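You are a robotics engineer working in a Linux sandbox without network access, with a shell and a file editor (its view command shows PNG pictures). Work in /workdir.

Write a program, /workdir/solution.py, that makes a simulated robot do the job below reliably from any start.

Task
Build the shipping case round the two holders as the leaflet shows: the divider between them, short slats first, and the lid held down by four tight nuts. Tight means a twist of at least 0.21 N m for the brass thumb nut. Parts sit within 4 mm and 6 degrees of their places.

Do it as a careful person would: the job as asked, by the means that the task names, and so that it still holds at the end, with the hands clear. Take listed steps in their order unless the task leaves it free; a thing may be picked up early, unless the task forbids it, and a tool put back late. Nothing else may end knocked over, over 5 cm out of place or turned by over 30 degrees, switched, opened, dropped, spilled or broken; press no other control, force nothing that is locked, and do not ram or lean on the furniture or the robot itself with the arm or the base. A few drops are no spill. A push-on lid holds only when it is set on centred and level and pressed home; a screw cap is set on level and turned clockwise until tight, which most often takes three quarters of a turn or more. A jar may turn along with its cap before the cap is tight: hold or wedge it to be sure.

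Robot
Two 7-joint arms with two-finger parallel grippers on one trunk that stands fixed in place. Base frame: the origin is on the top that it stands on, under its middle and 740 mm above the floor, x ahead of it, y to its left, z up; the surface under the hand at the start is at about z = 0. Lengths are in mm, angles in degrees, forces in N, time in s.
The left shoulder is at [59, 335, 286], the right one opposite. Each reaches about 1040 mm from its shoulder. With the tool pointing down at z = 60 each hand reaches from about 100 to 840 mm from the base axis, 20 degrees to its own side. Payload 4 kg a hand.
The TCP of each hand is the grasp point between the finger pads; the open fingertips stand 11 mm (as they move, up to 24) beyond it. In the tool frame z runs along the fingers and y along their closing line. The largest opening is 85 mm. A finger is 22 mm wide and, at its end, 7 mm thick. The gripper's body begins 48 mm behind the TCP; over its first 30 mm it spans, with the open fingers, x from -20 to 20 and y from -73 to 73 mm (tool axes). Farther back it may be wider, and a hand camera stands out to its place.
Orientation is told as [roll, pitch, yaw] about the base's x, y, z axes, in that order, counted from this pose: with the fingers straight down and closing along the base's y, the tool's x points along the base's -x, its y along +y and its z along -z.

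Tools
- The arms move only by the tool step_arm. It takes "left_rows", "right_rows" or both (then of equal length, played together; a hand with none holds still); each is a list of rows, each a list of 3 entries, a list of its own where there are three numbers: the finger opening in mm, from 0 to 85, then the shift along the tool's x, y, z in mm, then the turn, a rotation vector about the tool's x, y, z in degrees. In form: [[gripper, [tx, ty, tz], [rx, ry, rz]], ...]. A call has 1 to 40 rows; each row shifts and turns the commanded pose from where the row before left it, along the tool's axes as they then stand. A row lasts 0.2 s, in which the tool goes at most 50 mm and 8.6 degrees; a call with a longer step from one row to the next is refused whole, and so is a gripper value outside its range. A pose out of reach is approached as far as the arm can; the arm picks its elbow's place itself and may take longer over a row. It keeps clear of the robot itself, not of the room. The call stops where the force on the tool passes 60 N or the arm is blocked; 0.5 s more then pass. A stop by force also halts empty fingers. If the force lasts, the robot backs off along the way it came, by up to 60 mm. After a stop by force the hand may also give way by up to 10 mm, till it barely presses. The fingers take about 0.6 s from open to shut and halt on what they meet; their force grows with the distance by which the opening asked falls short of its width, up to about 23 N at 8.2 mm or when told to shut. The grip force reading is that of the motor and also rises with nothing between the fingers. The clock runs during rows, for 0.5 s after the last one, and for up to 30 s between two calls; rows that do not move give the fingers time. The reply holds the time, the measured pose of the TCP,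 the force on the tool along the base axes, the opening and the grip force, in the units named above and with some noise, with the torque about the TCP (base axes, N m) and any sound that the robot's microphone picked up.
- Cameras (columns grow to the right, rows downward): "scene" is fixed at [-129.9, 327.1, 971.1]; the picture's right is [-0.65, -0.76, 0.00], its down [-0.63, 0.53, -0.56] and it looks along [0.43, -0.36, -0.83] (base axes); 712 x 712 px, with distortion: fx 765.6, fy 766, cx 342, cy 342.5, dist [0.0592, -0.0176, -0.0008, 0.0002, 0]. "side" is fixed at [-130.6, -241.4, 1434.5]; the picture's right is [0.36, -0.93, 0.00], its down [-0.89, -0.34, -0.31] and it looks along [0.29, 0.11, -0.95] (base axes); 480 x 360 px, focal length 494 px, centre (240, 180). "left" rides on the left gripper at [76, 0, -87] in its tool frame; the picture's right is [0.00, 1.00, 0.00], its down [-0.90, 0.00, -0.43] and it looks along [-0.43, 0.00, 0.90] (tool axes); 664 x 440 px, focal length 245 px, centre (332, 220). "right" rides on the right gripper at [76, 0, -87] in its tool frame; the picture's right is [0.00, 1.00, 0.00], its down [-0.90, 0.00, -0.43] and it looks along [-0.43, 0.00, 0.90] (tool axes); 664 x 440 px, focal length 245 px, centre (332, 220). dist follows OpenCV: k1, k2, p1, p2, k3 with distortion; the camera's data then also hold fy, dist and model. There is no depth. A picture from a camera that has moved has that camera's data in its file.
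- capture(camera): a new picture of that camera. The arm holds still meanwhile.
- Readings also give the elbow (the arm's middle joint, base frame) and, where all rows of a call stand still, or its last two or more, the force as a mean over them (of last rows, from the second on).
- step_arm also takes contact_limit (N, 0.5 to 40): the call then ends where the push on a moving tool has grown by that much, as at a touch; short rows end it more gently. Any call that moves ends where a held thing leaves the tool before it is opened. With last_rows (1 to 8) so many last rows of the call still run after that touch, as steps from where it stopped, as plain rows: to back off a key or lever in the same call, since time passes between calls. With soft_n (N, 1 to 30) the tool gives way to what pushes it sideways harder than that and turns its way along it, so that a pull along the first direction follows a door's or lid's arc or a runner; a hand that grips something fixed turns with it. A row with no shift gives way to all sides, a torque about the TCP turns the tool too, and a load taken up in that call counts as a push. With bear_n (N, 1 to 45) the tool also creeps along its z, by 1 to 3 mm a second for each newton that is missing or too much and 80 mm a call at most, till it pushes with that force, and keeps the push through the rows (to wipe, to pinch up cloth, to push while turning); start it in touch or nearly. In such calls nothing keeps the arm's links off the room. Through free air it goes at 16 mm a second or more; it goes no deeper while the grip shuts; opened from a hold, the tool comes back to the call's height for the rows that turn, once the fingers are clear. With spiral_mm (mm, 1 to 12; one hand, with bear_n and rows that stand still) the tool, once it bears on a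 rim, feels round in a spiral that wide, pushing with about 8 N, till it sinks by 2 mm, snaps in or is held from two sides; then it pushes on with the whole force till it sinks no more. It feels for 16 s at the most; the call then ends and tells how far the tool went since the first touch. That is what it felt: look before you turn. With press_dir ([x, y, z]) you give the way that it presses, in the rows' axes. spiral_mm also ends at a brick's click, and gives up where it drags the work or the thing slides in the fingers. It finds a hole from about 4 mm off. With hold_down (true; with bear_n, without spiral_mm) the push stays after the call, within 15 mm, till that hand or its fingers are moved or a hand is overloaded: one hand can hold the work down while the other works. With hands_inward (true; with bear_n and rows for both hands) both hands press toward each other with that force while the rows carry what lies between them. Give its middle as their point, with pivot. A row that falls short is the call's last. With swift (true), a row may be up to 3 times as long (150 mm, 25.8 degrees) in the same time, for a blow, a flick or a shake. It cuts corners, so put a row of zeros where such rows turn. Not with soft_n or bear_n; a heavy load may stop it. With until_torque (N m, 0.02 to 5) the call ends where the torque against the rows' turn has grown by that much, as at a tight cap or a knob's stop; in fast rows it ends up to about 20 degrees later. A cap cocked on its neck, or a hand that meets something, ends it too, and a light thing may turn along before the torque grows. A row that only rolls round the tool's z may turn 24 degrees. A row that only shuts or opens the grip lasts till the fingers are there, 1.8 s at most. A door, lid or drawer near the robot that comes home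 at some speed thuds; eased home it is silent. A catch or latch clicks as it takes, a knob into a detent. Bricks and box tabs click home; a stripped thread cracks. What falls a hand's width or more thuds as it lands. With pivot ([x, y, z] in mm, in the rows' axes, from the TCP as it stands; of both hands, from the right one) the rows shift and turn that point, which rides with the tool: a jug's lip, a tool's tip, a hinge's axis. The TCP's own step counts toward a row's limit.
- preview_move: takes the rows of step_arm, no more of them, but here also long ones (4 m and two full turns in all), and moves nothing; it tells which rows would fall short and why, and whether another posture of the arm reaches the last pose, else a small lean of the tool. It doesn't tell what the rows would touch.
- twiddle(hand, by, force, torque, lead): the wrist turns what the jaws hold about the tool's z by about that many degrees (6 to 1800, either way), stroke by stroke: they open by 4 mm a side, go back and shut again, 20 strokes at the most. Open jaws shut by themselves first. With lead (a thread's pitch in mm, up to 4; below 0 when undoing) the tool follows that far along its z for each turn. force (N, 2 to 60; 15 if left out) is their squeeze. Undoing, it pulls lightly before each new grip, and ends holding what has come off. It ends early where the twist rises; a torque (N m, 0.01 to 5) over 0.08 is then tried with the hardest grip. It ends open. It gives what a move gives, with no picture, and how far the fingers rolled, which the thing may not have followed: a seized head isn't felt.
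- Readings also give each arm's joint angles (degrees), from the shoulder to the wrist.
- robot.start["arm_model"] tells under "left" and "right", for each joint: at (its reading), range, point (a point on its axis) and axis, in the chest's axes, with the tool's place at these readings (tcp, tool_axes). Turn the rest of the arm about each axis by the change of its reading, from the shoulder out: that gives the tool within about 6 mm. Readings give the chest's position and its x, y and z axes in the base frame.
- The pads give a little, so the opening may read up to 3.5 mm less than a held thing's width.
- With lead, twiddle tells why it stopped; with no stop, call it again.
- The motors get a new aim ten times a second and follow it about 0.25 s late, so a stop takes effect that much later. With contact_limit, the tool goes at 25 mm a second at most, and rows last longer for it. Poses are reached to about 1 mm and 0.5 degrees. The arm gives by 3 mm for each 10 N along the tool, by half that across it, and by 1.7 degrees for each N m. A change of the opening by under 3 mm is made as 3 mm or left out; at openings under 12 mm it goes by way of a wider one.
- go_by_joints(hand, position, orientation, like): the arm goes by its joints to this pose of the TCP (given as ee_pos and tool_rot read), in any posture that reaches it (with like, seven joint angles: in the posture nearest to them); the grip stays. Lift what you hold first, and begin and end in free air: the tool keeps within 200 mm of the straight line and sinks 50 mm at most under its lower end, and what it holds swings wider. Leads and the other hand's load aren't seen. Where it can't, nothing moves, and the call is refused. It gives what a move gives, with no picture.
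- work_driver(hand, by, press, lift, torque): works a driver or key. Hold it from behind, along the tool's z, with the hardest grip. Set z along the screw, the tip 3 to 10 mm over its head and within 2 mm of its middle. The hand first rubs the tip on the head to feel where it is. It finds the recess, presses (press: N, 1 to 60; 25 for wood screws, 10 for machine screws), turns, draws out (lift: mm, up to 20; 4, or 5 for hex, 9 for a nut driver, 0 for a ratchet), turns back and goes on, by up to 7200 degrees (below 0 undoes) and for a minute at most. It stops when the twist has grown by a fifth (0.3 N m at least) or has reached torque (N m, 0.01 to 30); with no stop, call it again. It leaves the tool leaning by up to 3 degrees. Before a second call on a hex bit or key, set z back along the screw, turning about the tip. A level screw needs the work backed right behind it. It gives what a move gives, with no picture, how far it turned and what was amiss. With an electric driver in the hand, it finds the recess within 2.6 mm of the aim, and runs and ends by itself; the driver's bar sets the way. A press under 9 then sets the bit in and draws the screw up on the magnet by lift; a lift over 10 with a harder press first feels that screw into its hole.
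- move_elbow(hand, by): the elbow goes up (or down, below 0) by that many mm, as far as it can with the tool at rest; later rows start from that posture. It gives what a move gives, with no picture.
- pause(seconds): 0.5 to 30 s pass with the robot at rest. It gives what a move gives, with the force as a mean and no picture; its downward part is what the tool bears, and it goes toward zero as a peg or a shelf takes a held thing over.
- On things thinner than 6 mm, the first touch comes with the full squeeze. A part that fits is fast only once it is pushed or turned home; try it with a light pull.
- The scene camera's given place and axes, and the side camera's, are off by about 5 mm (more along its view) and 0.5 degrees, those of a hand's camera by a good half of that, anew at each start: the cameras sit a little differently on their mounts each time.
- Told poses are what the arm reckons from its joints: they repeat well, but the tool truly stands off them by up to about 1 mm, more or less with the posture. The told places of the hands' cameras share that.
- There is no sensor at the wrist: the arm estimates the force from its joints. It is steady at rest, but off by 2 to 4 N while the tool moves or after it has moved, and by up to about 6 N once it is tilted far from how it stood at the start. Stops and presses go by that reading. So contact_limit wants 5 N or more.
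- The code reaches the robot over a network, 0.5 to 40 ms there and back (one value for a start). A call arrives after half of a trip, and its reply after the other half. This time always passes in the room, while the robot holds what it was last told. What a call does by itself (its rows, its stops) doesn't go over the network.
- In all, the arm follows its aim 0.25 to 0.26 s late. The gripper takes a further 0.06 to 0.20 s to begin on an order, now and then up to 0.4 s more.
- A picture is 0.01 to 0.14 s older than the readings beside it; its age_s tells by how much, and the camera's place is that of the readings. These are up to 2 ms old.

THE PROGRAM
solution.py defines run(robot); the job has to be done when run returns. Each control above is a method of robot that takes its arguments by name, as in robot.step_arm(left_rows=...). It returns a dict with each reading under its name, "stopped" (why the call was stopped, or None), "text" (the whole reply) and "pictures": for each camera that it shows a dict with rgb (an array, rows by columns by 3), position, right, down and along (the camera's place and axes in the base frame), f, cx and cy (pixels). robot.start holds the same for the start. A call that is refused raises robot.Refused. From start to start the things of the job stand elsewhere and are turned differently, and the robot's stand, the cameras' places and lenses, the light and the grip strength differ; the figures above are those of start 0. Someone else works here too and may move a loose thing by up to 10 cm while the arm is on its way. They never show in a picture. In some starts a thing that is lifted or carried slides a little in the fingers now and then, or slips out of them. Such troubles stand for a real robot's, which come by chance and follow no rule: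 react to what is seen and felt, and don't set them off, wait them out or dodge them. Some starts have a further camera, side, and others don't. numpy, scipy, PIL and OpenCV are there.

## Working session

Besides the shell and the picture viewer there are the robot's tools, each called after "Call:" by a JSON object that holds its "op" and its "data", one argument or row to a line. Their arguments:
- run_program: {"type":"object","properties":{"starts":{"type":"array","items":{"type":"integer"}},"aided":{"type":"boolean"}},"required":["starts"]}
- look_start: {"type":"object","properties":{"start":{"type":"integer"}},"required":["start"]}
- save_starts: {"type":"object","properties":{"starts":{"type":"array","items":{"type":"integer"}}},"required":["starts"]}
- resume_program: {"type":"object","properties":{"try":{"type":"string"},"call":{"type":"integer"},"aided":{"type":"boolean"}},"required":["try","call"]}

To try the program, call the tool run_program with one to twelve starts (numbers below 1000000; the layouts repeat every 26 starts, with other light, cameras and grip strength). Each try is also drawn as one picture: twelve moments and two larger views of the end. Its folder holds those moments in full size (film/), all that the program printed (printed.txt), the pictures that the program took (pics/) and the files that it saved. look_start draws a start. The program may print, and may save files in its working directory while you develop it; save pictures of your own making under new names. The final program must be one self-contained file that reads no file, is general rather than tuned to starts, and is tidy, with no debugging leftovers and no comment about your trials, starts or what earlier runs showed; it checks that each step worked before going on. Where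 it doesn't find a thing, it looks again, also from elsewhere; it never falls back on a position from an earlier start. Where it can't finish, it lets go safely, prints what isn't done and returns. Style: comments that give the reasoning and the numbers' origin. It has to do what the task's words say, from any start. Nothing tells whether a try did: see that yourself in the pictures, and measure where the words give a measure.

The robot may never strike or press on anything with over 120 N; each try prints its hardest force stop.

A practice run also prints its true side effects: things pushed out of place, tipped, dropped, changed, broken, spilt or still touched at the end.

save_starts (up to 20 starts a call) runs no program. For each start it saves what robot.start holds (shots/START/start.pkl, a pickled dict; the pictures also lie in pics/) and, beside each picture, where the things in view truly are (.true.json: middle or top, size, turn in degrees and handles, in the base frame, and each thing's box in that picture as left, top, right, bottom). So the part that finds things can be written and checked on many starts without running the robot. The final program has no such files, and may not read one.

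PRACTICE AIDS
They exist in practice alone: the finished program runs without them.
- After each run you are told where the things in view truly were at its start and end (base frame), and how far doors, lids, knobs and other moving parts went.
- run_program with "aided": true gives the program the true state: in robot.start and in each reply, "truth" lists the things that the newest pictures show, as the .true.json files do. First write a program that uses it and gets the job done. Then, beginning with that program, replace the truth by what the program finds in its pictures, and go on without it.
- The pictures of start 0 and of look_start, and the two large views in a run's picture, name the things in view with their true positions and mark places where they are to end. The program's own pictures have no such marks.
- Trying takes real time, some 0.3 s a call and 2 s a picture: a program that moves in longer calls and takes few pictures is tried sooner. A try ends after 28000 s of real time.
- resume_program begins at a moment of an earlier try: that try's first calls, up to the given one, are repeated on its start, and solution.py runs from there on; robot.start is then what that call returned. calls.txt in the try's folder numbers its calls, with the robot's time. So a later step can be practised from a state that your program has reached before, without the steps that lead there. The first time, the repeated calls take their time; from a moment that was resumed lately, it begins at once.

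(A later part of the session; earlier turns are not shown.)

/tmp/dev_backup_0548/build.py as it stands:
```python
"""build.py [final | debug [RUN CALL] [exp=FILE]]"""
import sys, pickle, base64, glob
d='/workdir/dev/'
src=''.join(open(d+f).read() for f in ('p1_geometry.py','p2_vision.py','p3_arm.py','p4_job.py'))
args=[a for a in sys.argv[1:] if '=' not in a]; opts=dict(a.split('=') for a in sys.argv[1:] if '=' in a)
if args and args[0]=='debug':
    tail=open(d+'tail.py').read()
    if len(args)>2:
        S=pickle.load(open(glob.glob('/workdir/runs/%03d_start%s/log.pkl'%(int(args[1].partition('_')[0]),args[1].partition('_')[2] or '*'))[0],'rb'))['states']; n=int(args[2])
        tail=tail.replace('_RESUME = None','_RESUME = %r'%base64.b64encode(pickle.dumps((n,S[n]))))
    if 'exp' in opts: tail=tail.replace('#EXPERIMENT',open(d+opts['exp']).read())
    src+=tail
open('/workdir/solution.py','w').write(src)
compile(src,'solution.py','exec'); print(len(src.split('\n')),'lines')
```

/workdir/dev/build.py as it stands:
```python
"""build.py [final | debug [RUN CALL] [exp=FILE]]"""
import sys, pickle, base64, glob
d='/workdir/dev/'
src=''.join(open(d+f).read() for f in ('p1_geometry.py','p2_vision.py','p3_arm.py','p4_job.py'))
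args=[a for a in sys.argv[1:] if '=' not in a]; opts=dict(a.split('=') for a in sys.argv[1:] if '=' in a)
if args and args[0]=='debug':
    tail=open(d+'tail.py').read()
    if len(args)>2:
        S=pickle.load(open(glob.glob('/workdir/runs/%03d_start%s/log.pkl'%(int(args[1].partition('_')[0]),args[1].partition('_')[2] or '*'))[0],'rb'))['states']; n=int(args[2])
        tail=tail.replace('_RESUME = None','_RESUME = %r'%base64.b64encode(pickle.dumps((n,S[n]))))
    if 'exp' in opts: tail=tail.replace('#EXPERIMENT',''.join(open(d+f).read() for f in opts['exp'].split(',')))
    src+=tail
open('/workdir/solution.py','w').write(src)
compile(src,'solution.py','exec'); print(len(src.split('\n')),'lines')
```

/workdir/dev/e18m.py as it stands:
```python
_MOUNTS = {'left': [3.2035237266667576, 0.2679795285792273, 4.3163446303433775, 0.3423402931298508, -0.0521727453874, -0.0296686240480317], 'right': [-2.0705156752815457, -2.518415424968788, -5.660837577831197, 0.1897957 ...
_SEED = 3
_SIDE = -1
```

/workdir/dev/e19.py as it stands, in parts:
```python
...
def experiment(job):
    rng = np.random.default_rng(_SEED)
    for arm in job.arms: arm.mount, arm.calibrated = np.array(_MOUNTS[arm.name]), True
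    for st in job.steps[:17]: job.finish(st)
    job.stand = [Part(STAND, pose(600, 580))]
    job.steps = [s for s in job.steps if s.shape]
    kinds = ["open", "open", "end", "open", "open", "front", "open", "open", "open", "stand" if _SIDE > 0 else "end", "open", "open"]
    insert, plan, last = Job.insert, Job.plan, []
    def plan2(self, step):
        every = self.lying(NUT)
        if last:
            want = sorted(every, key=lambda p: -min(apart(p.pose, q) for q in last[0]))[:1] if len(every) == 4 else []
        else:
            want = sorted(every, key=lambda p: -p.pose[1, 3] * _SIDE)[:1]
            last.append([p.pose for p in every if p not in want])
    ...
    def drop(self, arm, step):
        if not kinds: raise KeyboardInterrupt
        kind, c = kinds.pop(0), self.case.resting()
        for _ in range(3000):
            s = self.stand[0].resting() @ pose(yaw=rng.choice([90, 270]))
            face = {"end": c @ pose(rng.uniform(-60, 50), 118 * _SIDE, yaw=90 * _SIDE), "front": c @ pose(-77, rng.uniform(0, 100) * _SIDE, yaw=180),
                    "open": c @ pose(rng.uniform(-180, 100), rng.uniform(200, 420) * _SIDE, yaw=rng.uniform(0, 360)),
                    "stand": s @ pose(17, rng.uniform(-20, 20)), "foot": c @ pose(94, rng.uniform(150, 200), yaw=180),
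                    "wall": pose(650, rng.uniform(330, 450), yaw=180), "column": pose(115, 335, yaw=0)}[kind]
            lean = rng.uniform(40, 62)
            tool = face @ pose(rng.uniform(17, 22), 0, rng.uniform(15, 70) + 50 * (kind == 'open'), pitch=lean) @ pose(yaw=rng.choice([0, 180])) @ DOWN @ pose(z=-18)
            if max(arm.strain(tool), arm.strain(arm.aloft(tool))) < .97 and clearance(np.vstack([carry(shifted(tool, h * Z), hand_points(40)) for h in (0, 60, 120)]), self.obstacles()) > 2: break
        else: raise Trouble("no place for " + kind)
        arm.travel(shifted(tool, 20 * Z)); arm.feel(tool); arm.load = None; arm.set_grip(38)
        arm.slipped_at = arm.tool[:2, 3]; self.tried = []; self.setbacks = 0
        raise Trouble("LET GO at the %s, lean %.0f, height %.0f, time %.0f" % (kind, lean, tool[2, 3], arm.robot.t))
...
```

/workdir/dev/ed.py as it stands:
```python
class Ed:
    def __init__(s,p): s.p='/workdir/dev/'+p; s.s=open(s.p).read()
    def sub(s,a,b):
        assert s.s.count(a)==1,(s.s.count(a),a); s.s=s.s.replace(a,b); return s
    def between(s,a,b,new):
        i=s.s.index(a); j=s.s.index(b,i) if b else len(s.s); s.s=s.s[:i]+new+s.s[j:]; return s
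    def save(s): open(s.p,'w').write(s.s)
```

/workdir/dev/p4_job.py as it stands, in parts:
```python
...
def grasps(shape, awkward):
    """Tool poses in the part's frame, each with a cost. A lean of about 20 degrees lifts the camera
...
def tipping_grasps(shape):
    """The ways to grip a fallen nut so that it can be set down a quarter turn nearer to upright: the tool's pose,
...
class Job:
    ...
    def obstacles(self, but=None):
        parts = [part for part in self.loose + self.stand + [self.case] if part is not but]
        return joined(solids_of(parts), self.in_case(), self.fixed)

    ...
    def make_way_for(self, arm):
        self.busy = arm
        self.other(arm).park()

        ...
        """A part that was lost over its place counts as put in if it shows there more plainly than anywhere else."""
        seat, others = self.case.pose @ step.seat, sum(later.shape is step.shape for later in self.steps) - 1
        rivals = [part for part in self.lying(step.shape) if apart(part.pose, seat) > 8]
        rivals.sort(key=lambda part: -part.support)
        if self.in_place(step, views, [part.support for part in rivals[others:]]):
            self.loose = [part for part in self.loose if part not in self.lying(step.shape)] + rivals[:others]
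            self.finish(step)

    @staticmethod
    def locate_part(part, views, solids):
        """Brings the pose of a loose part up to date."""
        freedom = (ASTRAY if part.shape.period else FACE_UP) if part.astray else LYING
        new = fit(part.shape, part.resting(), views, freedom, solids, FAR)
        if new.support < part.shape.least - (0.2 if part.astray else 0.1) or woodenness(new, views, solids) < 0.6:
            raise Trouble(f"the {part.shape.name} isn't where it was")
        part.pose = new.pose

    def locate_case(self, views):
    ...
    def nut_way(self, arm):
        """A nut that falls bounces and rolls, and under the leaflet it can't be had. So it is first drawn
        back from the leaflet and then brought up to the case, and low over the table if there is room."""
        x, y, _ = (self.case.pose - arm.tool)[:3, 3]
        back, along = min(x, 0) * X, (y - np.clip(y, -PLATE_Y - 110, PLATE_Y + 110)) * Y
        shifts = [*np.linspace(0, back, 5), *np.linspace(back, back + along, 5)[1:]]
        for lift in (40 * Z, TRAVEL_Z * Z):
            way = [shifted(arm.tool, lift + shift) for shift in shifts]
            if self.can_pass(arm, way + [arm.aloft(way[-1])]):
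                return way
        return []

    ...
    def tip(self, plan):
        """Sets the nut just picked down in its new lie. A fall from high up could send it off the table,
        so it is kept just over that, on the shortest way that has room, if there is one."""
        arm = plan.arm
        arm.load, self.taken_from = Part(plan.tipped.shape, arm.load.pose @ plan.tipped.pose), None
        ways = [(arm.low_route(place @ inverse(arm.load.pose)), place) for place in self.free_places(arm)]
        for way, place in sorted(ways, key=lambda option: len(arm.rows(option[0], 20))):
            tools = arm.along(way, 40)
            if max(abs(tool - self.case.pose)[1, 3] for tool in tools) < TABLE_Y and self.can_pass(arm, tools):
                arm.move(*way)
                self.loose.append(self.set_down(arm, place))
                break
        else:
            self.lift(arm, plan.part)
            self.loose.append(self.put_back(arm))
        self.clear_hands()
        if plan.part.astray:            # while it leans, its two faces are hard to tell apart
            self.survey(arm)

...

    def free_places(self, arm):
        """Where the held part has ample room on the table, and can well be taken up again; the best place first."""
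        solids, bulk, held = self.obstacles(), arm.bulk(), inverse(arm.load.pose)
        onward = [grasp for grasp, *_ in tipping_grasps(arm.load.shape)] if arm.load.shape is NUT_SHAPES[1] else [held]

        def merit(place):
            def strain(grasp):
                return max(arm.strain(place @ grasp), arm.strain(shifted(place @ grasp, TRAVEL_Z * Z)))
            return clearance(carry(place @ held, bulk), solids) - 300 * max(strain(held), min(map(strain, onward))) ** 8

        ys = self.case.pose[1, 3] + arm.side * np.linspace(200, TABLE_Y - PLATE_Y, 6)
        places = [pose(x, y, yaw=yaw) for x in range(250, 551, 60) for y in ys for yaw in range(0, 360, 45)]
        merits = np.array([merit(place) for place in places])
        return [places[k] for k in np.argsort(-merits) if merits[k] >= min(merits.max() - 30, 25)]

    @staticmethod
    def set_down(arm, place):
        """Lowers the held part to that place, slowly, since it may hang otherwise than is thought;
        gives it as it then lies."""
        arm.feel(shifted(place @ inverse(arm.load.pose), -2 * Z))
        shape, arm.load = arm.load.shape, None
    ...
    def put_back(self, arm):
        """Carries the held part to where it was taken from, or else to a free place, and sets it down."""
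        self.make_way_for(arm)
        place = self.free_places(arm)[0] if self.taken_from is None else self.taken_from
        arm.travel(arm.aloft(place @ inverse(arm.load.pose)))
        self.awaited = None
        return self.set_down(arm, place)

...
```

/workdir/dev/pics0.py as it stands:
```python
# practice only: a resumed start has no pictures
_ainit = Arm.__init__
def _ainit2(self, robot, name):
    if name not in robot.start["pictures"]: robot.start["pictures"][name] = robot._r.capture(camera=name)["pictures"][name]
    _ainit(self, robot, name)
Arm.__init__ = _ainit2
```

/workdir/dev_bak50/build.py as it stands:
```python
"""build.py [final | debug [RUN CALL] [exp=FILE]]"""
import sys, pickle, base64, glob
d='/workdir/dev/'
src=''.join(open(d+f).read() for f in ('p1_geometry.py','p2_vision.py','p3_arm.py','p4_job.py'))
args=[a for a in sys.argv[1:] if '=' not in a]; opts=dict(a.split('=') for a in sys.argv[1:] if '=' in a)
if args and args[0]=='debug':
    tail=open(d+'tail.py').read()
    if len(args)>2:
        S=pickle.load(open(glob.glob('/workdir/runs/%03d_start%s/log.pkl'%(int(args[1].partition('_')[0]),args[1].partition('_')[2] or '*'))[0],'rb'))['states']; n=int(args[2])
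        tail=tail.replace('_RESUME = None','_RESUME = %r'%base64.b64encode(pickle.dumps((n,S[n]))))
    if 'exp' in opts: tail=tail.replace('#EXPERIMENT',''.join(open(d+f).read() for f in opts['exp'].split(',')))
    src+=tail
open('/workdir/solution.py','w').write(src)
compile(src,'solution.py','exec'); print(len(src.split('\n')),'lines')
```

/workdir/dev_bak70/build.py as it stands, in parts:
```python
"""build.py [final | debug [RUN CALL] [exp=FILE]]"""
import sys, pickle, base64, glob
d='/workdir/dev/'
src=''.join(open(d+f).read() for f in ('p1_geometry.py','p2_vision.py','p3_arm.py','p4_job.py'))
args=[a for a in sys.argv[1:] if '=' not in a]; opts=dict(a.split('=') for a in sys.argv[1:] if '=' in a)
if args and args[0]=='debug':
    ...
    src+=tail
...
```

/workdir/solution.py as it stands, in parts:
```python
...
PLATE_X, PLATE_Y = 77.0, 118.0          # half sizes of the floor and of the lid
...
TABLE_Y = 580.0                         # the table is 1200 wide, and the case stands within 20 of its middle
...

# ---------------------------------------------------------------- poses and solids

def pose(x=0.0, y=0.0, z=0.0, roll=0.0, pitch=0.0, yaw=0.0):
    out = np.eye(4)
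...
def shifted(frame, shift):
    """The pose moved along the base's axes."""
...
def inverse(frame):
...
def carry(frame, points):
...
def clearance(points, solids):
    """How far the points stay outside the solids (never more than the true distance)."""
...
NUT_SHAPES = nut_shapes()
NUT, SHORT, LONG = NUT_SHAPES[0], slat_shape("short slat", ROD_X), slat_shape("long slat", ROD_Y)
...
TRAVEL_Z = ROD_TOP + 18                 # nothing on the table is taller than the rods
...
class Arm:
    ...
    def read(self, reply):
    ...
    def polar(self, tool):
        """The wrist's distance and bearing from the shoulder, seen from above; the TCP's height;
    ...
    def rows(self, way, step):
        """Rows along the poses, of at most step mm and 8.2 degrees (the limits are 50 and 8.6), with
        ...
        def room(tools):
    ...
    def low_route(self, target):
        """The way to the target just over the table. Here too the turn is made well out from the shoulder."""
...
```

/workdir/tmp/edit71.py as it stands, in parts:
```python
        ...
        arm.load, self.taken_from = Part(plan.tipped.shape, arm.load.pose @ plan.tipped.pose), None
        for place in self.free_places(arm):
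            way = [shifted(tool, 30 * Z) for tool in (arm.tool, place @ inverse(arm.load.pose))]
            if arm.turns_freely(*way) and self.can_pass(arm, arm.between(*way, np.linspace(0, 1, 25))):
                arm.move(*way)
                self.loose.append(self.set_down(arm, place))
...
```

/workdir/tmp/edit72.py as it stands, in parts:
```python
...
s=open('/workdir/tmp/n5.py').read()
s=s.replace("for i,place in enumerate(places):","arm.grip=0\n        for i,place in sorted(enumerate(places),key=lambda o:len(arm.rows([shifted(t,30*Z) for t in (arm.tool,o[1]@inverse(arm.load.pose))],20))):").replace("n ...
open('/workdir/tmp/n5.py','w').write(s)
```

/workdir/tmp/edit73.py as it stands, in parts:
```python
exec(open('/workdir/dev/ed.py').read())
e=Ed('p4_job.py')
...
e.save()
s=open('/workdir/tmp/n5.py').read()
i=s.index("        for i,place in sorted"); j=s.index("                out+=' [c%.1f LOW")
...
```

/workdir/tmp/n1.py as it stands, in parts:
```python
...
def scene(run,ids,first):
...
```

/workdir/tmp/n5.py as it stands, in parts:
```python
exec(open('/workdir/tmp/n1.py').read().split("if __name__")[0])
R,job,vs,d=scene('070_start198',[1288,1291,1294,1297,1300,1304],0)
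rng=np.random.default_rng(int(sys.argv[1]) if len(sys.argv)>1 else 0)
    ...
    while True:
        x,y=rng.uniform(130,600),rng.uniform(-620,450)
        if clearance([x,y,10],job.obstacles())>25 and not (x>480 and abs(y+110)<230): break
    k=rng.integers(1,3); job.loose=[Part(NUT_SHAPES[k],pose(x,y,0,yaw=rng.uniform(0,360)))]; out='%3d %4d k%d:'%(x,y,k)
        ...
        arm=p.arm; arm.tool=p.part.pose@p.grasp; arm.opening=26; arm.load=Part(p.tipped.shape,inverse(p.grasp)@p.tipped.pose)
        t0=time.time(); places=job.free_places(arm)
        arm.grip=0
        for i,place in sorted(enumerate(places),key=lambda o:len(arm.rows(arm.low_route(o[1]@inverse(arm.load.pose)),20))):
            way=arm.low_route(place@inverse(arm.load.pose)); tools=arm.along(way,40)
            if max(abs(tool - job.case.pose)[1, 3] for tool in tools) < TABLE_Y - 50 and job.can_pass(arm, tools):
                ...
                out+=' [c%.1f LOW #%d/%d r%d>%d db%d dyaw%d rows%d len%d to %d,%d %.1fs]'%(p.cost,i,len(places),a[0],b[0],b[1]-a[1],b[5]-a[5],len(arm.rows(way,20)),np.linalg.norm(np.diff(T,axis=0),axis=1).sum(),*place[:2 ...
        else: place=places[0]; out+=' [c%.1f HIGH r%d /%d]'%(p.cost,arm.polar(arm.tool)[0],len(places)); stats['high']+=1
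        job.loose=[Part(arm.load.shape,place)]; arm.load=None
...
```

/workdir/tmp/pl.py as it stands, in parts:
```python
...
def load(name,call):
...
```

```bash
cd /workdir && cat > tmp/edit74.py <<'EOF'
exec(open('/workdir/dev/ed.py').read())
e=Ed('p4_job.py')
e.between('''    def free_places(self, arm):''','''    @staticmethod
    def set_down''','''    def free_places(self, arm):
        """Where the held part has ample room on the table, and can well be taken up again; the nearest place first."""
        solids, bulk, held = self.obstacles(), arm.bulk(), inverse(arm.load.pose)
        onward = [held]
        if arm.load.shape is NUT:
            onward = [grasp for grasp, _ in grasps(NUT, False)[::6]]
        elif arm.load.shape is NUT_SHAPES[1]:
            onward = [grasp for grasp, *_ in tipping_grasps(arm.load.shape)]

        def ease(tool):
            strain = max(arm.strain(tool), arm.strain(shifted(tool, TRAVEL_Z * Z)))
            return clearance(carry(tool, bulk), solids) - 300 * strain ** 8

        ys = self.case.pose[1, 3] + arm.side * np.linspace(200, TABLE_Y - PLATE_Y, 6)
        places = [pose(x, y, yaw=yaw) for x in range(250, 551, 60) for y in ys for yaw in range(0, 360, 45)]
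        merits = [min(ease(place @ held), max(ease(place @ grasp) for grasp in onward)) for place in places]
        return sorted((place for place, merit in zip(places, merits) if merit >= min(max(merits) - 20, 25)),
                      key=lambda place: len(arm.rows([arm.tool, place @ held], 20)))

''')
e.sub('''        """Carries the held part to where it was taken from, or else to a free place, and sets it down."""
        self.make_way_for(arm)
        place = self.free_places(arm)[0] if self.taken_from is None else self.taken_from
''','''        """Sets the held part down where it was taken from, or, should it not get there, at a free place."""
        self.make_way_for(arm)
        place, self.taken_from = self.free_places(arm)[0] if self.taken_from is None else self.taken_from, None
''')
e.between('''        ways = [(arm.low_route(place''','''            if max(abs(tool - self.case''','''        for place in self.free_places(arm):
            way = arm.low_route(place @ inverse(arm.load.pose))
            tools = arm.along(way, 40)
''')
e.sub('''        so it is kept just over that, on the shortest way that has room, if there is one."""''','''        so it is kept just over that, if there is room for such a way."""''')
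e.sub('''So it is first drawn
        back from the leaflet and then brought up to the case, and low over the table if there is room."""
        x, y, _ = (self.case.pose - arm.tool)[:3, 3]
        back, along = min(x, 0) * X, (y - np.clip(y, -PLATE_Y - 110, PLATE_Y + 110)) * Y
        shifts = [*np.linspace(0, back, 5), *np.linspace(back, back + along, 5)[1:]]
''','''So it is first brought in line with
        the case, away from the leaflet and the arm's column, and then up to it, low over the table if there is room."""
        x, y, _ = (self.case.pose - arm.tool)[:3, 3]
        across, along = (x - np.clip(x, 0, 30)) * X, (y - np.clip(y, -PLATE_Y - 110, PLATE_Y + 110)) * Y
        shifts = [*np.linspace(0, across, 5), *np.linspace(across, across + along, 5)[1:]]
''')
e.save()
s=open('/workdir/tmp/n5.py').read()
i=s.index("        for i,place in sorted"); j=s.index("            way=arm.low_route")
s=s[:i]+'        for i,place in enumerate(places):\n'+s[j:]
s=s.replace("t0=time.time(); places","arm.grip=0; t0=time.time(); places").replace("HIGH r%d /%d]'%(p.cost,arm.polar(arm.tool)[0],len(places))","HIGH r%d /%d to %d,%d]'%(p.cost,arm.polar(arm.tool)[0],len(places),*place[:2,3])")
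s=s.replace("R,job,vs,d=scene('070_start198',[1288,1291,1294,1297,1300,1304],0)","""R,job,vs,d=scene('070_start198',[1288,1291,1294,1297,1300,1304],0) if sys.argv[1]=='0' else scene('066_start189',[1177,1180,1183,1186,1190,1193],0)
cy=job.case.pose[1,3]""").replace("rng.uniform(-620,450)","rng.uniform(-520,520)+cy").replace("abs(y+110)","abs(y-cy)")
open('/workdir/tmp/n5.py','w').write(s)
EOF
python3 tmp/edit74.py && python3 dev/build.py && awk 'length>120' solution.py; (OMP_NUM_THREADS=1 timeout 560 python3 -u tmp/n5.py 0 > tmp/a0.txt 2>&1 & OMP_NUM_THREADS=1 timeout 560 python3 -u tmp/n5.py 1 > tmp/a1.txt 2>&1; wait); cut -c1-220 tmp/a0.txt tmp/a1.txt
```

```text
2039 lines
        """A nut that falls bounces and rolls, and under the leaflet it can't be had. So it is first brought in line with
divider (444.9 162.1 6.0 | 0.0 0.0 124.1)
case (399.6 -111.0 -0.5 | -0.2 -0.1 -2.5) []
429 -350 k1: [c9.7 LOW #0/38 r368>310 db-34 dyaw-5 rows15 len231 to 310,-520 1.3s] [c5.3 LOW #0/8 r501>361 db-23 dyaw45 rows21 len294 to 490,-415 1.0s] take 2.7
512  318 k1: [c3.7 LOW #4/6 r300>345 db14 dyaw-128 rows36 len552 to 370,351 1.2s] take 0.8
569  217 k2: [c3.7 LOW #0/5 r349>348 db-44 dyaw-38 rows17 len260 to 370,351 1.3s] [c3.9 LOW #4/12 r434>513 db-61 dyaw0 rows22 len206 to 550,351 1.3s] take 0.7
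145  127 k1: [c10.5 LOW #0/15 r295>321 db17 dyaw-18 rows12 len169 to 250,193 1.3s] [c3.9 LOW #0/19 r398>329 db-26 dyaw0 rows19 len263 to 490,351 1.1s] take 0.7
270 -191 k1: [c10.5 HIGH r491 /12 to 550,246] [c3.8 LOW #0/14 r529>387 db-37 dyaw-45 rows16 len172 to 550,351 1.4s] take 0.7
445   42 k1: [c11.5 LOW #0/5 r325>327 db34 dyaw48 rows20 len334 to 550,351 1.3s] [c4.7 HIGH r529 /3 to 370,246] take 0.7
310  406 k2: [c3.7 HIGH r309 /15 to 370,351] [c3.9 LOW #4/12 r434>513 db-61 dyaw0 rows22 len206 to 550,351 1.3s] take 0.7
435   84 k2: [c4.2 HIGH r266 /7 to 550,351] [c4.7 HIGH r529 /3 to 370,246] take 0.7
193  119 k2: [c3.7 LOW #0/7 r310>327 db-41 dyaw38 rows20 len300 to 310,298 1.4s] [c3.8 LOW #1/12 r354>338 db-111 dyaw-45 rows21 len236 to 310,141 1.1s] take 0.7
358  294 k2: [c3.7 LOW #0/12 r360>403 db-64 dyaw-6 rows15 len119 to 430,351 1.3s] [c3.9 LOW #5/10 r478>513 db-56 dyaw0 rows19 len151 to 550,351 1.3s] take 0.7
298  -36 k1: [c5.1 HIGH r495 /14 to 490,246] take 0.7
288 -223 k1: [c14.4 HIGH r264 /15 to 250,-572] [c3.9 LOW #2/37 r440>437 db81 dyaw45 rows18 len262 to 490,-572 1.2s] take 2.7
236   17 k1: [c9.7 HIGH r361 /12 to 370,298] [c5.0 HIGH r511 /6 to 430,351] take 0.7
499 -382 k1: [c9.9 LOW #0/43 r443>394 db-13 dyaw-45 rows9 len111 to 430,-468 1.5s] [c4.7 LOW #0/9 r536>352 db31 dyaw-45 rows28 len290 to 250,-572 1.1s] take 2.8
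157 -281 k2: [c3.8 LOW #0/24 r311>311 db34 dyaw-32 rows22 len369 to 370,-520 1.3s] [c5.0 LOW #0/6 r507>318 db41 dyaw44 rows17 len213 to 550,-572 1.1s] take 2.7
504 -391 k1: [c9.7 LOW #0/34 r446>415 db-19 dyaw71 rows12 len150 to 430,-520 1.4s] [c4.7 LOW #3/4 r372>520 db-57 dyaw-44 rows19 len167 to 550,-572 1.1s] take 2.7
320 -424 k2: [c3.7 LOW #0/10 r312>391 db59 dyaw-3 rows16 len174 to 310,-572 1.3s] [c3.8 LOW #4/23 r443>372 db88 dyaw45 rows21 len196 to 430,-468 1.3s] take 2.7
270   67 k1: [c3.7 LOW #0/19 r300>345 db-26 dyaw18 rows22 len314 to 370,351 1.2s] take 0.8
179   23 k2: [c3.7 LOW #1/7 r368>348 db-5 dyaw51 rows26 len416 to 370,351 1.4s] [c3.9 LOW #4/12 r434>513 db-61 dyaw0 rows22 len206 to 550,351 1.3s] take 0.7
597  355 k2: [c3.7 LOW #0/5 r354>348 db-57 dyaw-55 rows24 len277 to 370,351 1.2s] [c3.9 LOW #4/12 r434>513 db-61 dyaw0 rows22 len206 to 550,351 1.2s] take 0.7
378  186 k1: [c9.7 LOW #0/9 r351>433 db26 dyaw-39 rows14 len201 to 490,351 1.2s] [c3.7 LOW #3/7 r294>345 db13 dyaw-135 rows36 len568 to 370,351 1.1s] take 0.8
464  338 k1: [c9.7 LOW #0/16 r403>313 db-7 dyaw48 rows9 len103 to 370,298 1.2s] [c3.8 LOW #1/10 r399>513 db-55 dyaw0 rows20 len192 to 550,351 1.2s] take 0.7
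Counter({'low': 32, 'high': 9})
divider (459.2 203.9 6.1 | -0.1 -0.0 86.2)
case (405.5 -59.7 -0.9 | -0.1 -0.1 -0.4) [(0, '(404.4 89.0 -0.2 | -0.0 0.0 -0.0)', 0.9208333333333333, np.False_)]
370  408 k1: [c5.4 LOW #0/2 r471>333 db26 dyaw-26 rows19 len245 to 550,297 1.0s] take 0.7
276 -139 k1: [c10.3 HIGH r531 /20 to 310,245] [c4.3 LOW #0/14 r467>377 db-21 dyaw0 rows19 len262 to 550,402 1.2s] take 0.7
142  203 k2: [c3.8 LOW #0/7 r308>328 db-27 dyaw51 rows26 len377 to 370,402 1.3s] [c4.1 LOW #3/11 r471>442 db-61 dyaw0 rows21 len159 to 490,402 1.3s] take 0.7
343 -440 k2: [c3.7 LOW #0/4 r317>371 db72 dyaw44 rows16 len124 to 430,-521 1.4s] [c5.1 HIGH r546 /4 to 370,-469] take 2.7
225 -306 k1: [c5.8 HIGH r270 /27 to 370,-416] take 2.7
358  440 k2: [c3.7 LOW #0/17 r359>385 db-84 dyaw-36 rows15 len120 to 430,402 1.5s] [c4.2 LOW #3/7 r512>500 db-54 dyaw0 rows20 len149 to 550,402 1.1s] take 0.7
260 -412 k1: [c10.6 LOW #0/20 r293>335 db-8 dyaw39 rows11 len135 to 310,-521 1.2s] [c3.8 LOW #4/25 r392>322 db97 dyaw45 rows20 len190 to 370,-416 1.4s] take 2.7
184   68 k2: [c3.7 LOW #2/7 r354>328 db-4 dyaw50 rows26 len417 to 370,402 1.5s] [c4.1 LOW #3/11 r471>442 db-61 dyaw0 rows21 len159 to 490,402 1.1s] take 0.7
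418  374 k1: [c9.7 LOW #0/11 r363>492 db-4 dyaw-55 rows10 len134 to 550,349 1.2s] [c3.7 LOW #0/10 r361>345 db-62 dyaw-45 rows18 len213 to 370,349 1.2s] take 0.8
345 -514 k1: [c3.8 LOW #4/16 r416>322 db90 dyaw39 rows20 len178 to 370,-416 1.3s] take 2.7
252  293 k2: [c3.8 LOW #0/5 r328>328 db-66 dyaw6 rows19 len189 to 370,402 1.2s] [c4.1 LOW #3/11 r471>442 db-61 dyaw0 rows21 len159 to 490,402 1.1s] take 0.7
483 -425 k2: [c3.7 LOW #0/11 r318>373 db51 dyaw9 rows15 len172 to 310,-469 1.2s] [c3.7 HIGH r340 /22 to 430,-416] take 2.7
220  254 k1: [c4.1 LOW #0/17 r415>377 db-15 dyaw15 rows23 len345 to 550,402 1.2s] take 0.7
531  316 k1: [c9.7 LOW #0/10 r471>316 db14 dyaw89 rows14 len186 to 370,402 1.3s] [c5.4 LOW #0/4 r512>331 db-44 dyaw0 rows19 len174 to 550,402 1.1s] take 0.7
351 -294 k2: [c3.7 LOW #0/18 r309>382 db61 dyaw17 rows17 len127 to 430,-416 1.3s] [c4.3 LOW #0/11 r523>491 db42 dyaw0 rows15 len161 to 550,-521 1.1s] take 2.7
468  289 k1: [c3.7 HIGH r423 /10 to 370,402] take 0.7
231   85 k2: [c3.7 LOW #0/7 r368>349 db-20 dyaw43 rows22 len339 to 370,349 1.3s] [c3.9 LOW #2/10 r433>442 db-56 dyaw0 rows18 len148 to 490,402 1.2s] take 0.7
200  -78 k2: [c4.2 HIGH r292 /26 to 370,-416] [c4.2 LOW #0/17 r482>431 db47 dyaw0 rows16 len165 to 490,-521 1.0s] take 2.7
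141  120 k1: [c5.1 HIGH r444 /14 to 550,297] take 0.7
245  219 k2: [c3.7 LOW #0/5 r300>328 db-51 dyaw13 rows19 len245 to 370,402 1.3s] [c4.1 LOW #3/11 r471>442 db-61 dyaw0 rows21 len159 to 490,402 1.1s] take 0.7
520 -514 k2: [c3.7 LOW #0/19 r334>379 db44 dyaw25 rows15 len202 to 310,-521 1.2s] [c3.8 LOW #4/25 r392>322 db97 dyaw45 rows20 len190 to 370,-416 1.3s] take 2.7
306 -250 k2: [c3.7 LOW #0/24 r313>313 db46 dyaw1 rows15 len231 to 370,-469 1.3s] [c4.6 LOW #3/7 r498>431 db54 dyaw0 rows19 len147 to 490,-521 1.1s] take 2.7
Counter({'low': 31, 'high': 7})
```

```bash
cd /workdir && python3 - <<'EOF'
exec(open('/workdir/dev/ed.py').read())
Ed('p4_job.py').sub('''"""A nut that falls bounces and rolls, and under the leaflet it can't be had. So it is first brought in line with
        the case, away from the leaflet and the arm's column, and then up to it, low over the table if there is room."""''',
'''"""A nut that falls bounces and rolls, and under the leaflet it can't be had. So it is first brought
        in line with the case, away from the leaflet and the arm's column, and then up to the case,
        low over the table if there is room."""''').save()
s=open('/workdir/dev/e19.py').read()
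s=s.replace('"open", "open", "end", "open", "open", "front", "open", "open", "open", "stand" if _SIDE > 0 else "end", "open", "open"','"open", "open", "open", "open", "open", "stand" if _SIDE > 0 else "end", "open", "open", "open", "open"').replace("< .97 and","< .9 and")
open('/workdir/dev/e19.py','w').write(s)
EOF
python3 tmp/mk19.py 200 4 -1;  python3 dev/build.py debug exp=pics0.py,e18m.py,e19.py
```

```text
[610] call 560
2250 lines
```

Call:
{"op": "resume_program", "data": {
  "try": "070_start200",
  "call": 560
}}

```text
start 200: the program ran to its end; ended at 2464 s after 959 calls; force stops 0; side effects: none; picture: runs/072_start200/film.png
truly, at the start (base frame, mm): case floor middle [395.0, -105.0, 99.0], turned -91.0 degrees; short slat middle [242.0, -287.0, 14.0], turned 13.0 degrees; short slat middle [245.0, -347.0, 14.0], turned -2.0 degrees; long slat middle [265.0, 73.0, 14.0], turned -7.0 degrees; long slat middle [300.0, 124.0, 14.0], turned 0.0 degrees; short slat middle [252.0, -393.0, 14.0], turned 0.0 degrees; short slat middle [196.0, -431.0, 14.0], turned -3.0 degrees; long slat middle [217.0, 175.0, 14.0], turned 0.0 degrees; long slat middle [250.0, 224.0, 14.0], turned 6.0 degrees; short slat middle [199.0, -480.0, 14.0], turned 4.0 degrees; short slat middle [244.0, -533.0, 14.0], turned 3.0 degrees; long slat middle [300.0, 276.0, 14.0], turned 3.0 degrees; long slat middle [372.0, 361.0, 14.0], turned 2.0 degrees; waxed holder middle [415.0, -328.0, 79.0], turned -114.0 degrees; waxed holder middle [475.0, -451.0, 79.0], turned -89.0 degrees; card divider middle [458.0, 94.0, 76.0], turned -92.0 degrees
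truly, at the end (base frame, mm): case floor middle [395.0, -105.0, 99.0], turned -90.0 degrees; short slat middle [397.0, -2.0, 80.0], turned 179.0 degrees; short slat middle [397.0, -1.0, 26.0], turned 0.0 degrees; long slat middle [333.0, -104.0, 53.0], turned 89.0 degrees; long slat middle [457.0, -105.0, 53.0], turned 89.0 degrees; short slat middle [395.0, -207.0, 26.0], turned 0.0 degrees; short slat middle [395.0, -207.0, 80.0], turned 0.0 degrees; long slat middle [458.0, -106.0, 161.0], turned 90.0 degrees; long slat middle [458.0, -104.0, 107.0], turned 89.0 degrees; short slat middle [395.0, -209.0, 134.0], turned -1.0 degrees; short slat middle [397.0, -2.0, 134.0], turned -1.0 degrees; long slat middle [334.0, -105.0, 107.0], turned 89.0 degrees; long slat middle [333.0, -104.0, 161.0], turned 89.0 degrees; waxed holder middle [397.0, -151.0, 91.0], turned -90.0 degrees; waxed holder middle [395.0, -58.0, 91.0], turned -91.0 degrees; card divider middle [395.0, -105.0, 82.0], turned 179.0 degrees
Looking again: LET GO at the open, lean 44, height 131, time 767.
Looking again: LET GO at the open, lean 54, height 103, time 868.
  tip from nut1 (323.6 -330.6 0.3 | -0.0 0.0 -117.3) to nut
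Looking again: LET GO at the open, lean 42, height 132, time 999.
Looking again: LET GO at the open, lean 48, height 81, time 1088.
  tip from nut2 (449.2 -353.8 -1.1 | -0.0 0.0 0.0) to nut1
  tip from nut1 (311.0 -567.0 -0.3 | -0.0 0.0 -134.1) to nut
Looking again: LET GO at the open, lean 48, height 103, time 1249.
Looking again: LET GO at the end, lean 55, height 52, time 1341.
  tip from nut (431.9 -231.1 3.2 | -0.1 23.1 -89.9) to nut
  high
Looking again: LET GO at the open, lean 49, height 107, time 1536.
Looking again: no nut can be had.
Looking again: no nut can be had.
Looking again: the right hand didn't get where it was sent: out of reach.
  tip from nut1 (120.6 -282.5 -4.8 | 0.4 -2.3 -151.4) to nut1
  high
  tip from nut1 (252.6 -461.2 0.4 | 0.0 -0.0 47.2) to nut
Looking again: LET GO at the open, lean 45, height 120, time 2092.
  tip from nut1 (431.8 -427.0 0.4 | 0.0 0.0 -64.9) to nut
Looking again: LET GO at the open, lean 44, height 107, time 2211.
  tip from nut2 (372.0 -561.0 -0.8 | -0.0 0.1 0.0) to nut1
  tip from nut1 (247.3 -511.9 0.4 | -0.0 0.0 -135.7) to nut
Looking again: LET GO at the open, lean 41, height 96, time 2371.
  high
all fetched
end: real 1367 s, robot 2464 s, 958 calls, 4 steps left
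```

```bash
cd /workdir && python3 tmp/mk19.py 204 5 1;  python3 dev/build.py debug exp=pics0.py,e18m.py,e19.py
```

```text
[577] call 527
2250 lines
```

Call:
{"op": "resume_program", "data": {
  "try": "070_start204",
  "call": 527
}}

```text
start 204: the program ran to its end; ended at 2158 s after 809 calls; force stops 0; side effects: none; picture: runs/073_start204/film.png
truly, at the start (base frame, mm): case floor middle [405.0, 40.0, 99.0], turned -90.0 degrees; short slat middle [255.0, -156.0, 14.0], turned -3.0 degrees; short slat middle [238.0, -208.0, 14.0], turned 0.0 degrees; long slat middle [270.0, 225.0, 14.0], turned 7.0 degrees; long slat middle [283.0, 280.0, 14.0], turned 2.0 degrees; short slat middle [246.0, -249.0, 14.0], turned -2.0 degrees; short slat middle [271.0, -299.0, 14.0], turned -4.0 degrees; long slat middle [312.0, 336.0, 14.0], turned 0.0 degrees; long slat middle [300.0, 372.0, 14.0], turned 0.0 degrees; short slat middle [231.0, -344.0, 14.0], turned -2.0 degrees; short slat middle [225.0, -424.0, 14.0], turned 21.0 degrees; long slat middle [299.0, 418.0, 14.0], turned -1.0 degrees; long slat middle [268.0, 510.0, 14.0], turned -8.0 degrees; waxed holder middle [421.0, -173.0, 79.0], turned -74.0 degrees; waxed holder middle [422.0, -317.0, 79.0], turned -88.0 degrees; card divider middle [481.0, 317.0, 76.0], turned -108.0 degrees
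truly, at the end (base frame, mm): case floor middle [405.0, 40.0, 99.0], turned -90.0 degrees; short slat middle [405.0, 144.0, 26.0], turned 180.0 degrees; short slat middle [406.0, 144.0, 80.0], turned -180.0 degrees; long slat middle [467.0, 40.0, 53.0], turned 90.0 degrees; long slat middle [342.0, 41.0, 53.0], turned 90.0 degrees; short slat middle [404.0, -62.0, 80.0], turned 0.0 degrees; short slat middle [405.0, -63.0, 26.0], turned 0.0 degrees; long slat middle [342.0, 40.0, 107.0], turned 90.0 degrees; long slat middle [467.0, 41.0, 161.0], turned 90.0 degrees; short slat middle [405.0, 142.0, 134.0], turned 179.0 degrees; short slat middle [404.0, -63.0, 134.0], turned 180.0 degrees; long slat middle [467.0, 40.0, 107.0], turned 90.0 degrees; long slat middle [343.0, 39.0, 161.0], turned -90.0 degrees; waxed holder middle [406.0, -6.0, 91.0], turned -90.0 degrees; waxed holder middle [405.0, 86.0, 91.0], turned -90.0 degrees; card divider middle [405.0, 40.0, 82.0], turned -180.0 degrees
Looking again: LET GO at the open, lean 59, height 105, time 772.
  tip from nut1 (400.9 519.4 -0.4 | 0.0 0.0 -137.6) to nut1
  tip from nut1 (487.4 505.2 0.8 | -0.0 0.0 -137.7) to nut
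Looking again: LET GO at the open, lean 51, height 82, time 916.
Looking again: LET GO at the open, lean 51, height 113, time 1022.
Looking again: LET GO at the open, lean 51, height 101, time 1121.
  tip from nut2 (271.5 356.2 -1.0 | 0.0 0.0 -0.0) to nut1
Looking again: the nut isn't where it was.
  tip from nut1 (374.3 502.2 -0.2 | 0.0 0.0 89.7) to nut
Looking again: LET GO at the open, lean 61, height 84, time 1381.
Looking again: no place for stand.
  high
Looking again: LET GO at the open, lean 47, height 112, time 1616.
  tip from nut1 (213.6 457.2 -0.2 | 0.0 -0.0 -131.5) to nut1
  tip from nut1 (369.5 397.8 1.0 | -0.0 0.0 -90.8) to nut
Looking again: LET GO at the open, lean 45, height 110, time 1761.
Looking again: LET GO at the open, lean 41, height 111, time 1845.
  tip from nut1 (498.1 344.1 -7.3 | -2.3 -1.9 44.2) to nut1
  tip from nut1 (372.1 449.1 0.4 | 0.0 -0.0 47.9) to nut
Looking again: LET GO at the open, lean 45, height 82, time 2054.
  high
all fetched
end: real 1488 s, robot 2158 s, 808 calls, 4 steps left
```

```bash
cd /workdir && python3 dev/build.py && awk 'length>120' solution.py; rm -rf dev_bak74; cp -r dev dev_bak74; cp solution.py dev_bak74/solution_run74.py; python3 - <<'EOF'
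import ast,re,collections
src=open('/workdir/solution.py').read(); t=ast.parse(src)
names=collections.Counter(re.findall(r'[A-Za-z_][A-Za-z_0-9]*',re.sub(r'"""[\s\S]*?"""|#.*','',src)))
defs=set()
for n in ast.walk(t):
    if isinstance(n,(ast.FunctionDef,ast.ClassDef)): defs.add(n.name)
    if isinstance(n,ast.Name) and isinstance(n.ctx,ast.Store): defs.add(n.id)
    if isinstance(n,ast.Attribute) and isinstance(n.ctx,ast.Store): defs.add(n.attr)
    if isinstance(n,(ast.Import,ast.ImportFrom)):
        for a in n.names: defs.add(a.asname or a.name)
print([d for d in defs if names[d]<2])
for f in ast.walk(t):
    if isinstance(f,ast.FunctionDef):
        st={n.id for n in ast.walk(f) if isinstance(n,ast.Name) and isinstance(n.ctx,ast.Store)}|{a.arg for a in f.args.args}; ld={n.id for n in ast.walk(f) if isinstance(n,ast.Name) and isinstance(n.ctx,ast.Load)}
        if st-ld-{'_','self'}: print(f.name,st-ld-{'_','self'})
print([i for i,m in enumerate(src.split('\n')) if re.search(r'trial|debug|start \d|run \d|earlier run|open\(',m)])
print([src[:m.start()].count('\n') for m in re.finditer(r'\n\n\n\n',src)], [src[:m.start()].count('\n') for m in re.finditer(r'[^\n]\n# -------',src)])
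EOF
diff dev_bak70/solution_run70.py solution.py; sed -n 1,45p solution.py
```

```text
2040 lines
[]
[]
[821] [1059]
930a931,934
>     def along(self, way, count):
>         """So many poses on each leg of the way."""
>         return [tool for leg in itertools.pairwise(way) for tool in self.between(*leg, np.arange(count) / count)]
> 
1008,1009c1012
<             legs = itertools.pairwise(way)
<             rooms.append(room([tool for leg in legs for tool in self.between(*leg, np.arange(16) / 16)]))
---
>             rooms.append(room(self.along(way, 16)))
1013a1017,1022
>     def low_route(self, target):
>         """The way to the target just over the table. Here too the turn is made well out from the shoulder."""
>         start, end = (shifted(tool, 30 * Z) for tool in (self.tool, target))
>         turn = [self.from_polar(max(out, UPRIGHT + 50), *rest) for out, *rest in (self.polar(start), self.polar(end))]
>         return [start, *turn, end]
> 
1609a1619,1623
>     def can_pass(self, arm, tools):
>         """Whether the hand and its load have reach and room at all these poses."""
>         bulk, solids = arm.bulk(), self.obstacles()
>         return all(arm.strain(tool) < 1 and clearance(carry(tool, bulk), solids) > 4 for tool in tools)
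> 
1611,1612c1625,1627
<         """A nut that falls bounces and rolls, and under the leaflet it can't be had. So it is first drawn
<         back from the leaflet and then brought up to the case, and low over the table if there is room."""
---
>         """A nut that falls bounces and rolls, and under the leaflet it can't be had. So it is first brought
>         in line with the case, away from the leaflet and the arm's column, and then up to the case,
>         low over the table if there is room."""
1614,1616c1629,1630
<         back, along = min(x, 0) * X, (y - np.clip(y, -PLATE_Y - 110, PLATE_Y + 110)) * Y
<         shifts = [*np.linspace(0, back, 5), *np.linspace(back, back + along, 5)[1:]]
<         bulk, solids = arm.bulk(), self.obstacles()
---
>         across, along = (x - np.clip(x, 0, 30)) * X, (y - np.clip(y, -PLATE_Y - 110, PLATE_Y + 110)) * Y
>         shifts = [*np.linspace(0, across, 5), *np.linspace(across, across + along, 5)[1:]]
1619,1620c1633
<             tools = way + [arm.aloft(way[-1])]
<             if all(arm.strain(tool) < 1 and clearance(carry(tool, bulk), solids) > 4 for tool in tools):
---
>             if self.can_pass(arm, way + [arm.aloft(way[-1])]):
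1636a1650,1652
> 
>     def lift(self, arm, part):
>         """Raises the part just picked over all else."""
1642a1659,1677
>     def tip(self, plan):
>         """Sets the nut just picked down in its new lie. A fall from high up could send it off the table,
>         so it is kept just over that, if there is room for such a way."""
>         arm = plan.arm
>         arm.load, self.taken_from = Part(plan.tipped.shape, arm.load.pose @ plan.tipped.pose), None
>         for place in self.free_places(arm):
>             way = arm.low_route(place @ inverse(arm.load.pose))
>             tools = arm.along(way, 40)
>             if max(abs(tool - self.case.pose)[1, 3] for tool in tools) < TABLE_Y and self.can_pass(arm, tools):
>                 arm.move(*way)
>                 self.loose.append(self.set_down(arm, place))
>                 break
>         else:
>             self.lift(arm, plan.part)
>             self.loose.append(self.put_back(arm))
>         self.clear_hands()
>         if plan.part.astray:            # while it leans, its two faces are hard to tell apart
>             self.survey(arm)
> 
1685a1721,1724
>             if plan.tipped:
>                 self.tip(plan)
>                 continue
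>             self.lift(plan.arm, plan.part)
1688,1694c1727
<             if not plan.tipped:
<                 return self.busy
<             plan.arm.load, self.taken_from = Part(plan.tipped.shape, plan.arm.load.pose @ plan.tipped.pose), None
<             self.loose.append(self.put_back(plan.arm))
<             self.clear_hands()
<             if plan.part.astray:        # while it leans, its two faces are hard to tell apart
<                 self.survey(plan.arm)
---
>             return self.busy
1931,1932c1964,1965
<     def free_place(self, arm):
<         """Where the held part has most room on the table, and can well be taken up again."""
---
>     def free_places(self, arm):
>         """Where the held part has ample room on the table, and can well be taken up again; the nearest place first."""
1934,1939c1967,1975
<         onward = [grasp for grasp, *_ in tipping_grasps(arm.load.shape)] if arm.load.shape is NUT_SHAPES[1] else [held]
< 
<         def merit(place):
<             def strain(grasp):
<                 return max(arm.strain(place @ grasp), arm.strain(shifted(place @ grasp, TRAVEL_Z * Z)))
<             return clearance(carry(place @ held, bulk), solids) - 300 * max(strain(held), min(map(strain, onward))) ** 8
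---
>         onward = [held]
>         if arm.load.shape is NUT:
>             onward = [grasp for grasp, _ in grasps(NUT, False)[::6]]
>         elif arm.load.shape is NUT_SHAPES[1]:
>             onward = [grasp for grasp, *_ in tipping_grasps(arm.load.shape)]
> 
>         def ease(tool):
>             strain = max(arm.strain(tool), arm.strain(shifted(tool, TRAVEL_Z * Z)))
>             return clearance(carry(tool, bulk), solids) - 300 * strain ** 8
1942,1943c1978,1989
<         return max((pose(x, y, yaw=yaw) for x in range(250, 551, 60) for y in ys for yaw in range(0, 360, 45)),
<                    key=merit)
---
>         places = [pose(x, y, yaw=yaw) for x in range(250, 551, 60) for y in ys for yaw in range(0, 360, 45)]
>         merits = [min(ease(place @ held), max(ease(place @ grasp) for grasp in onward)) for place in places]
>         return sorted((place for place, merit in zip(places, merits) if merit >= min(max(merits) - 20, 25)),
>                       key=lambda place: len(arm.rows([arm.tool, place @ held], 20)))
> 
>     @staticmethod
>     def set_down(arm, place):
>         """Lowers the held part to that place, slowly, since it may hang otherwise than is thought;
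>         gives it as it then lies."""
>         arm.feel(shifted(place @ inverse(arm.load.pose), -2 * Z))
>         shape, arm.load = arm.load.shape, None
>         return Part(shape, place)
1946,1947c1992
<         """Sets the held part down, where it was taken from if that will do, and gives it as it then lies.
<         It goes down slowly all the way, since it may hang otherwise than is thought."""
---
>         """Sets the held part down where it was taken from, or, should it not get there, at a free place."""
1949,1950c1994,1995
<         load, place = arm.load, self.free_place(arm) if self.taken_from is None else self.taken_from
<         arm.travel(arm.aloft(place @ inverse(load.pose)))
---
>         place, self.taken_from = self.free_places(arm)[0] if self.taken_from is None else self.taken_from, None
>         arm.travel(arm.aloft(place @ inverse(arm.load.pose)))
1952,1954c1997
<         arm.feel(shifted(place @ inverse(load.pose), -2 * Z))
<         arm.load = None
<         return Part(load.shape, place)
---
>         return self.set_down(arm, place)
"""Builds the shipping case: divider, two holders, twelve slats, lid and four thumb nuts.

All seeing is done with the hand cameras. Their mounts are calibrated first; after that every
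part is found by laying its known edges over the pictures, on the table before it is gripped
and again in the fingers before it is set down. Lengths are in mm, angles in degrees; a pose
is a 4 x 4 matrix.
"""
import collections
import contextlib
import copy
import functools
import itertools

import cv2
import numpy as np
from scipy import ndimage
from scipy.spatial.transform import Rotation

# Sizes of the parts, triangulated from close pictures. The case's frame lies on the table
# under the middle of its floor, with x along the short side and y along the long one.
ROD_X, ROD_Y, ROD_TOP, ROD_RADIUS = 62.0, 103.0, 199.0, 4.0
PLATE_X, PLATE_Y = 77.0, 118.0          # half sizes of the floor and of the lid
FLOOR_TOP, RAIL_TOP, BLOCK_TOP = 12.0, 34.0, 36.0
SLAT_WIDTH, SLAT_HEIGHT, HOLE_RADIUS = 18.0, 27.0, 5.1
LID_THICKNESS, HANDLE_TOP = 8.0, 34.0
LID_SEAT = FLOOR_TOP + 6 * SLAT_HEIGHT
NUT_RADIUS, NUT_HEIGHT, THREAD_PITCH = 13.0, 15.0, 1.25
NUT_SEAT = LID_SEAT + LID_THICKNESS
THREAD_TOP = 190.0                      # a nut slides over the rod's plain tip down to here
HOLDER_Y = 47.0                         # middles of the blocks that the holders go over
HOLDER_HEIGHT, HOLDER_TAPER = 158.0, 3.8
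DIVIDER_HEIGHT, STAND_BOTTOM = 140.0, 6.0
TABLE_Y = 580.0                         # the table is 1200 wide, and the case stands within 20 of its middle
RODS = [np.array([sx * ROD_X, sy * ROD_Y]) for sy in (-1, 1) for sx in (1, -1)]

X, Y, Z = np.eye(3)
GRAZING = 0.06                          # the sine of the flattest angle at which a face still shows


# ---------------------------------------------------------------- poses and solids

def pose(x=0.0, y=0.0, z=0.0, roll=0.0, pitch=0.0, yaw=0.0):
    out = np.eye(4)
    out[:3, :3] = Rotation.from_euler("xyz", [roll, pitch, yaw], degrees=True).as_matrix()
    out[:3, 3] = x, y, z
```

```bash
cd /workdir && python3 - <<'EOF'
fs=['p1_geometry.py','p2_vision.py','p3_arm.py','p4_job.py']
for f in fs:
    s=open('dev/'+f).read().strip('\n')
    open('dev/'+f,'w').write(s+('\n' if f==fs[-1] else '\n\n\n'))
exec(open('/workdir/dev/ed.py').read())
Ed('p4_job.py').sub('''        place, self.taken_from = self.free_places(arm)[0] if self.taken_from is None else self.taken_from, None
''','''        place = self.free_places(arm)[0] if self.taken_from is None else self.taken_from
        self.taken_from = None
''').save()
EOF
python3 dev/build.py && diff dev_bak74/solution_run74.py solution.py; rm -rf dev_bak74; cp -r dev dev_bak74; cp solution.py dev_bak74/solution_run74.py; md5sum solution.py
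```

```text
2041 lines
825,826d824
< 
< 
1060a1059,1060
> 
> 
1994c1994,1995
<         place, self.taken_from = self.free_places(arm)[0] if self.taken_from is None else self.taken_from, None
---
>         place = self.free_places(arm)[0] if self.taken_from is None else self.taken_from
>         self.taken_from = None
db72325d27eef960d0cf2fabc3236d47  solution.py
```

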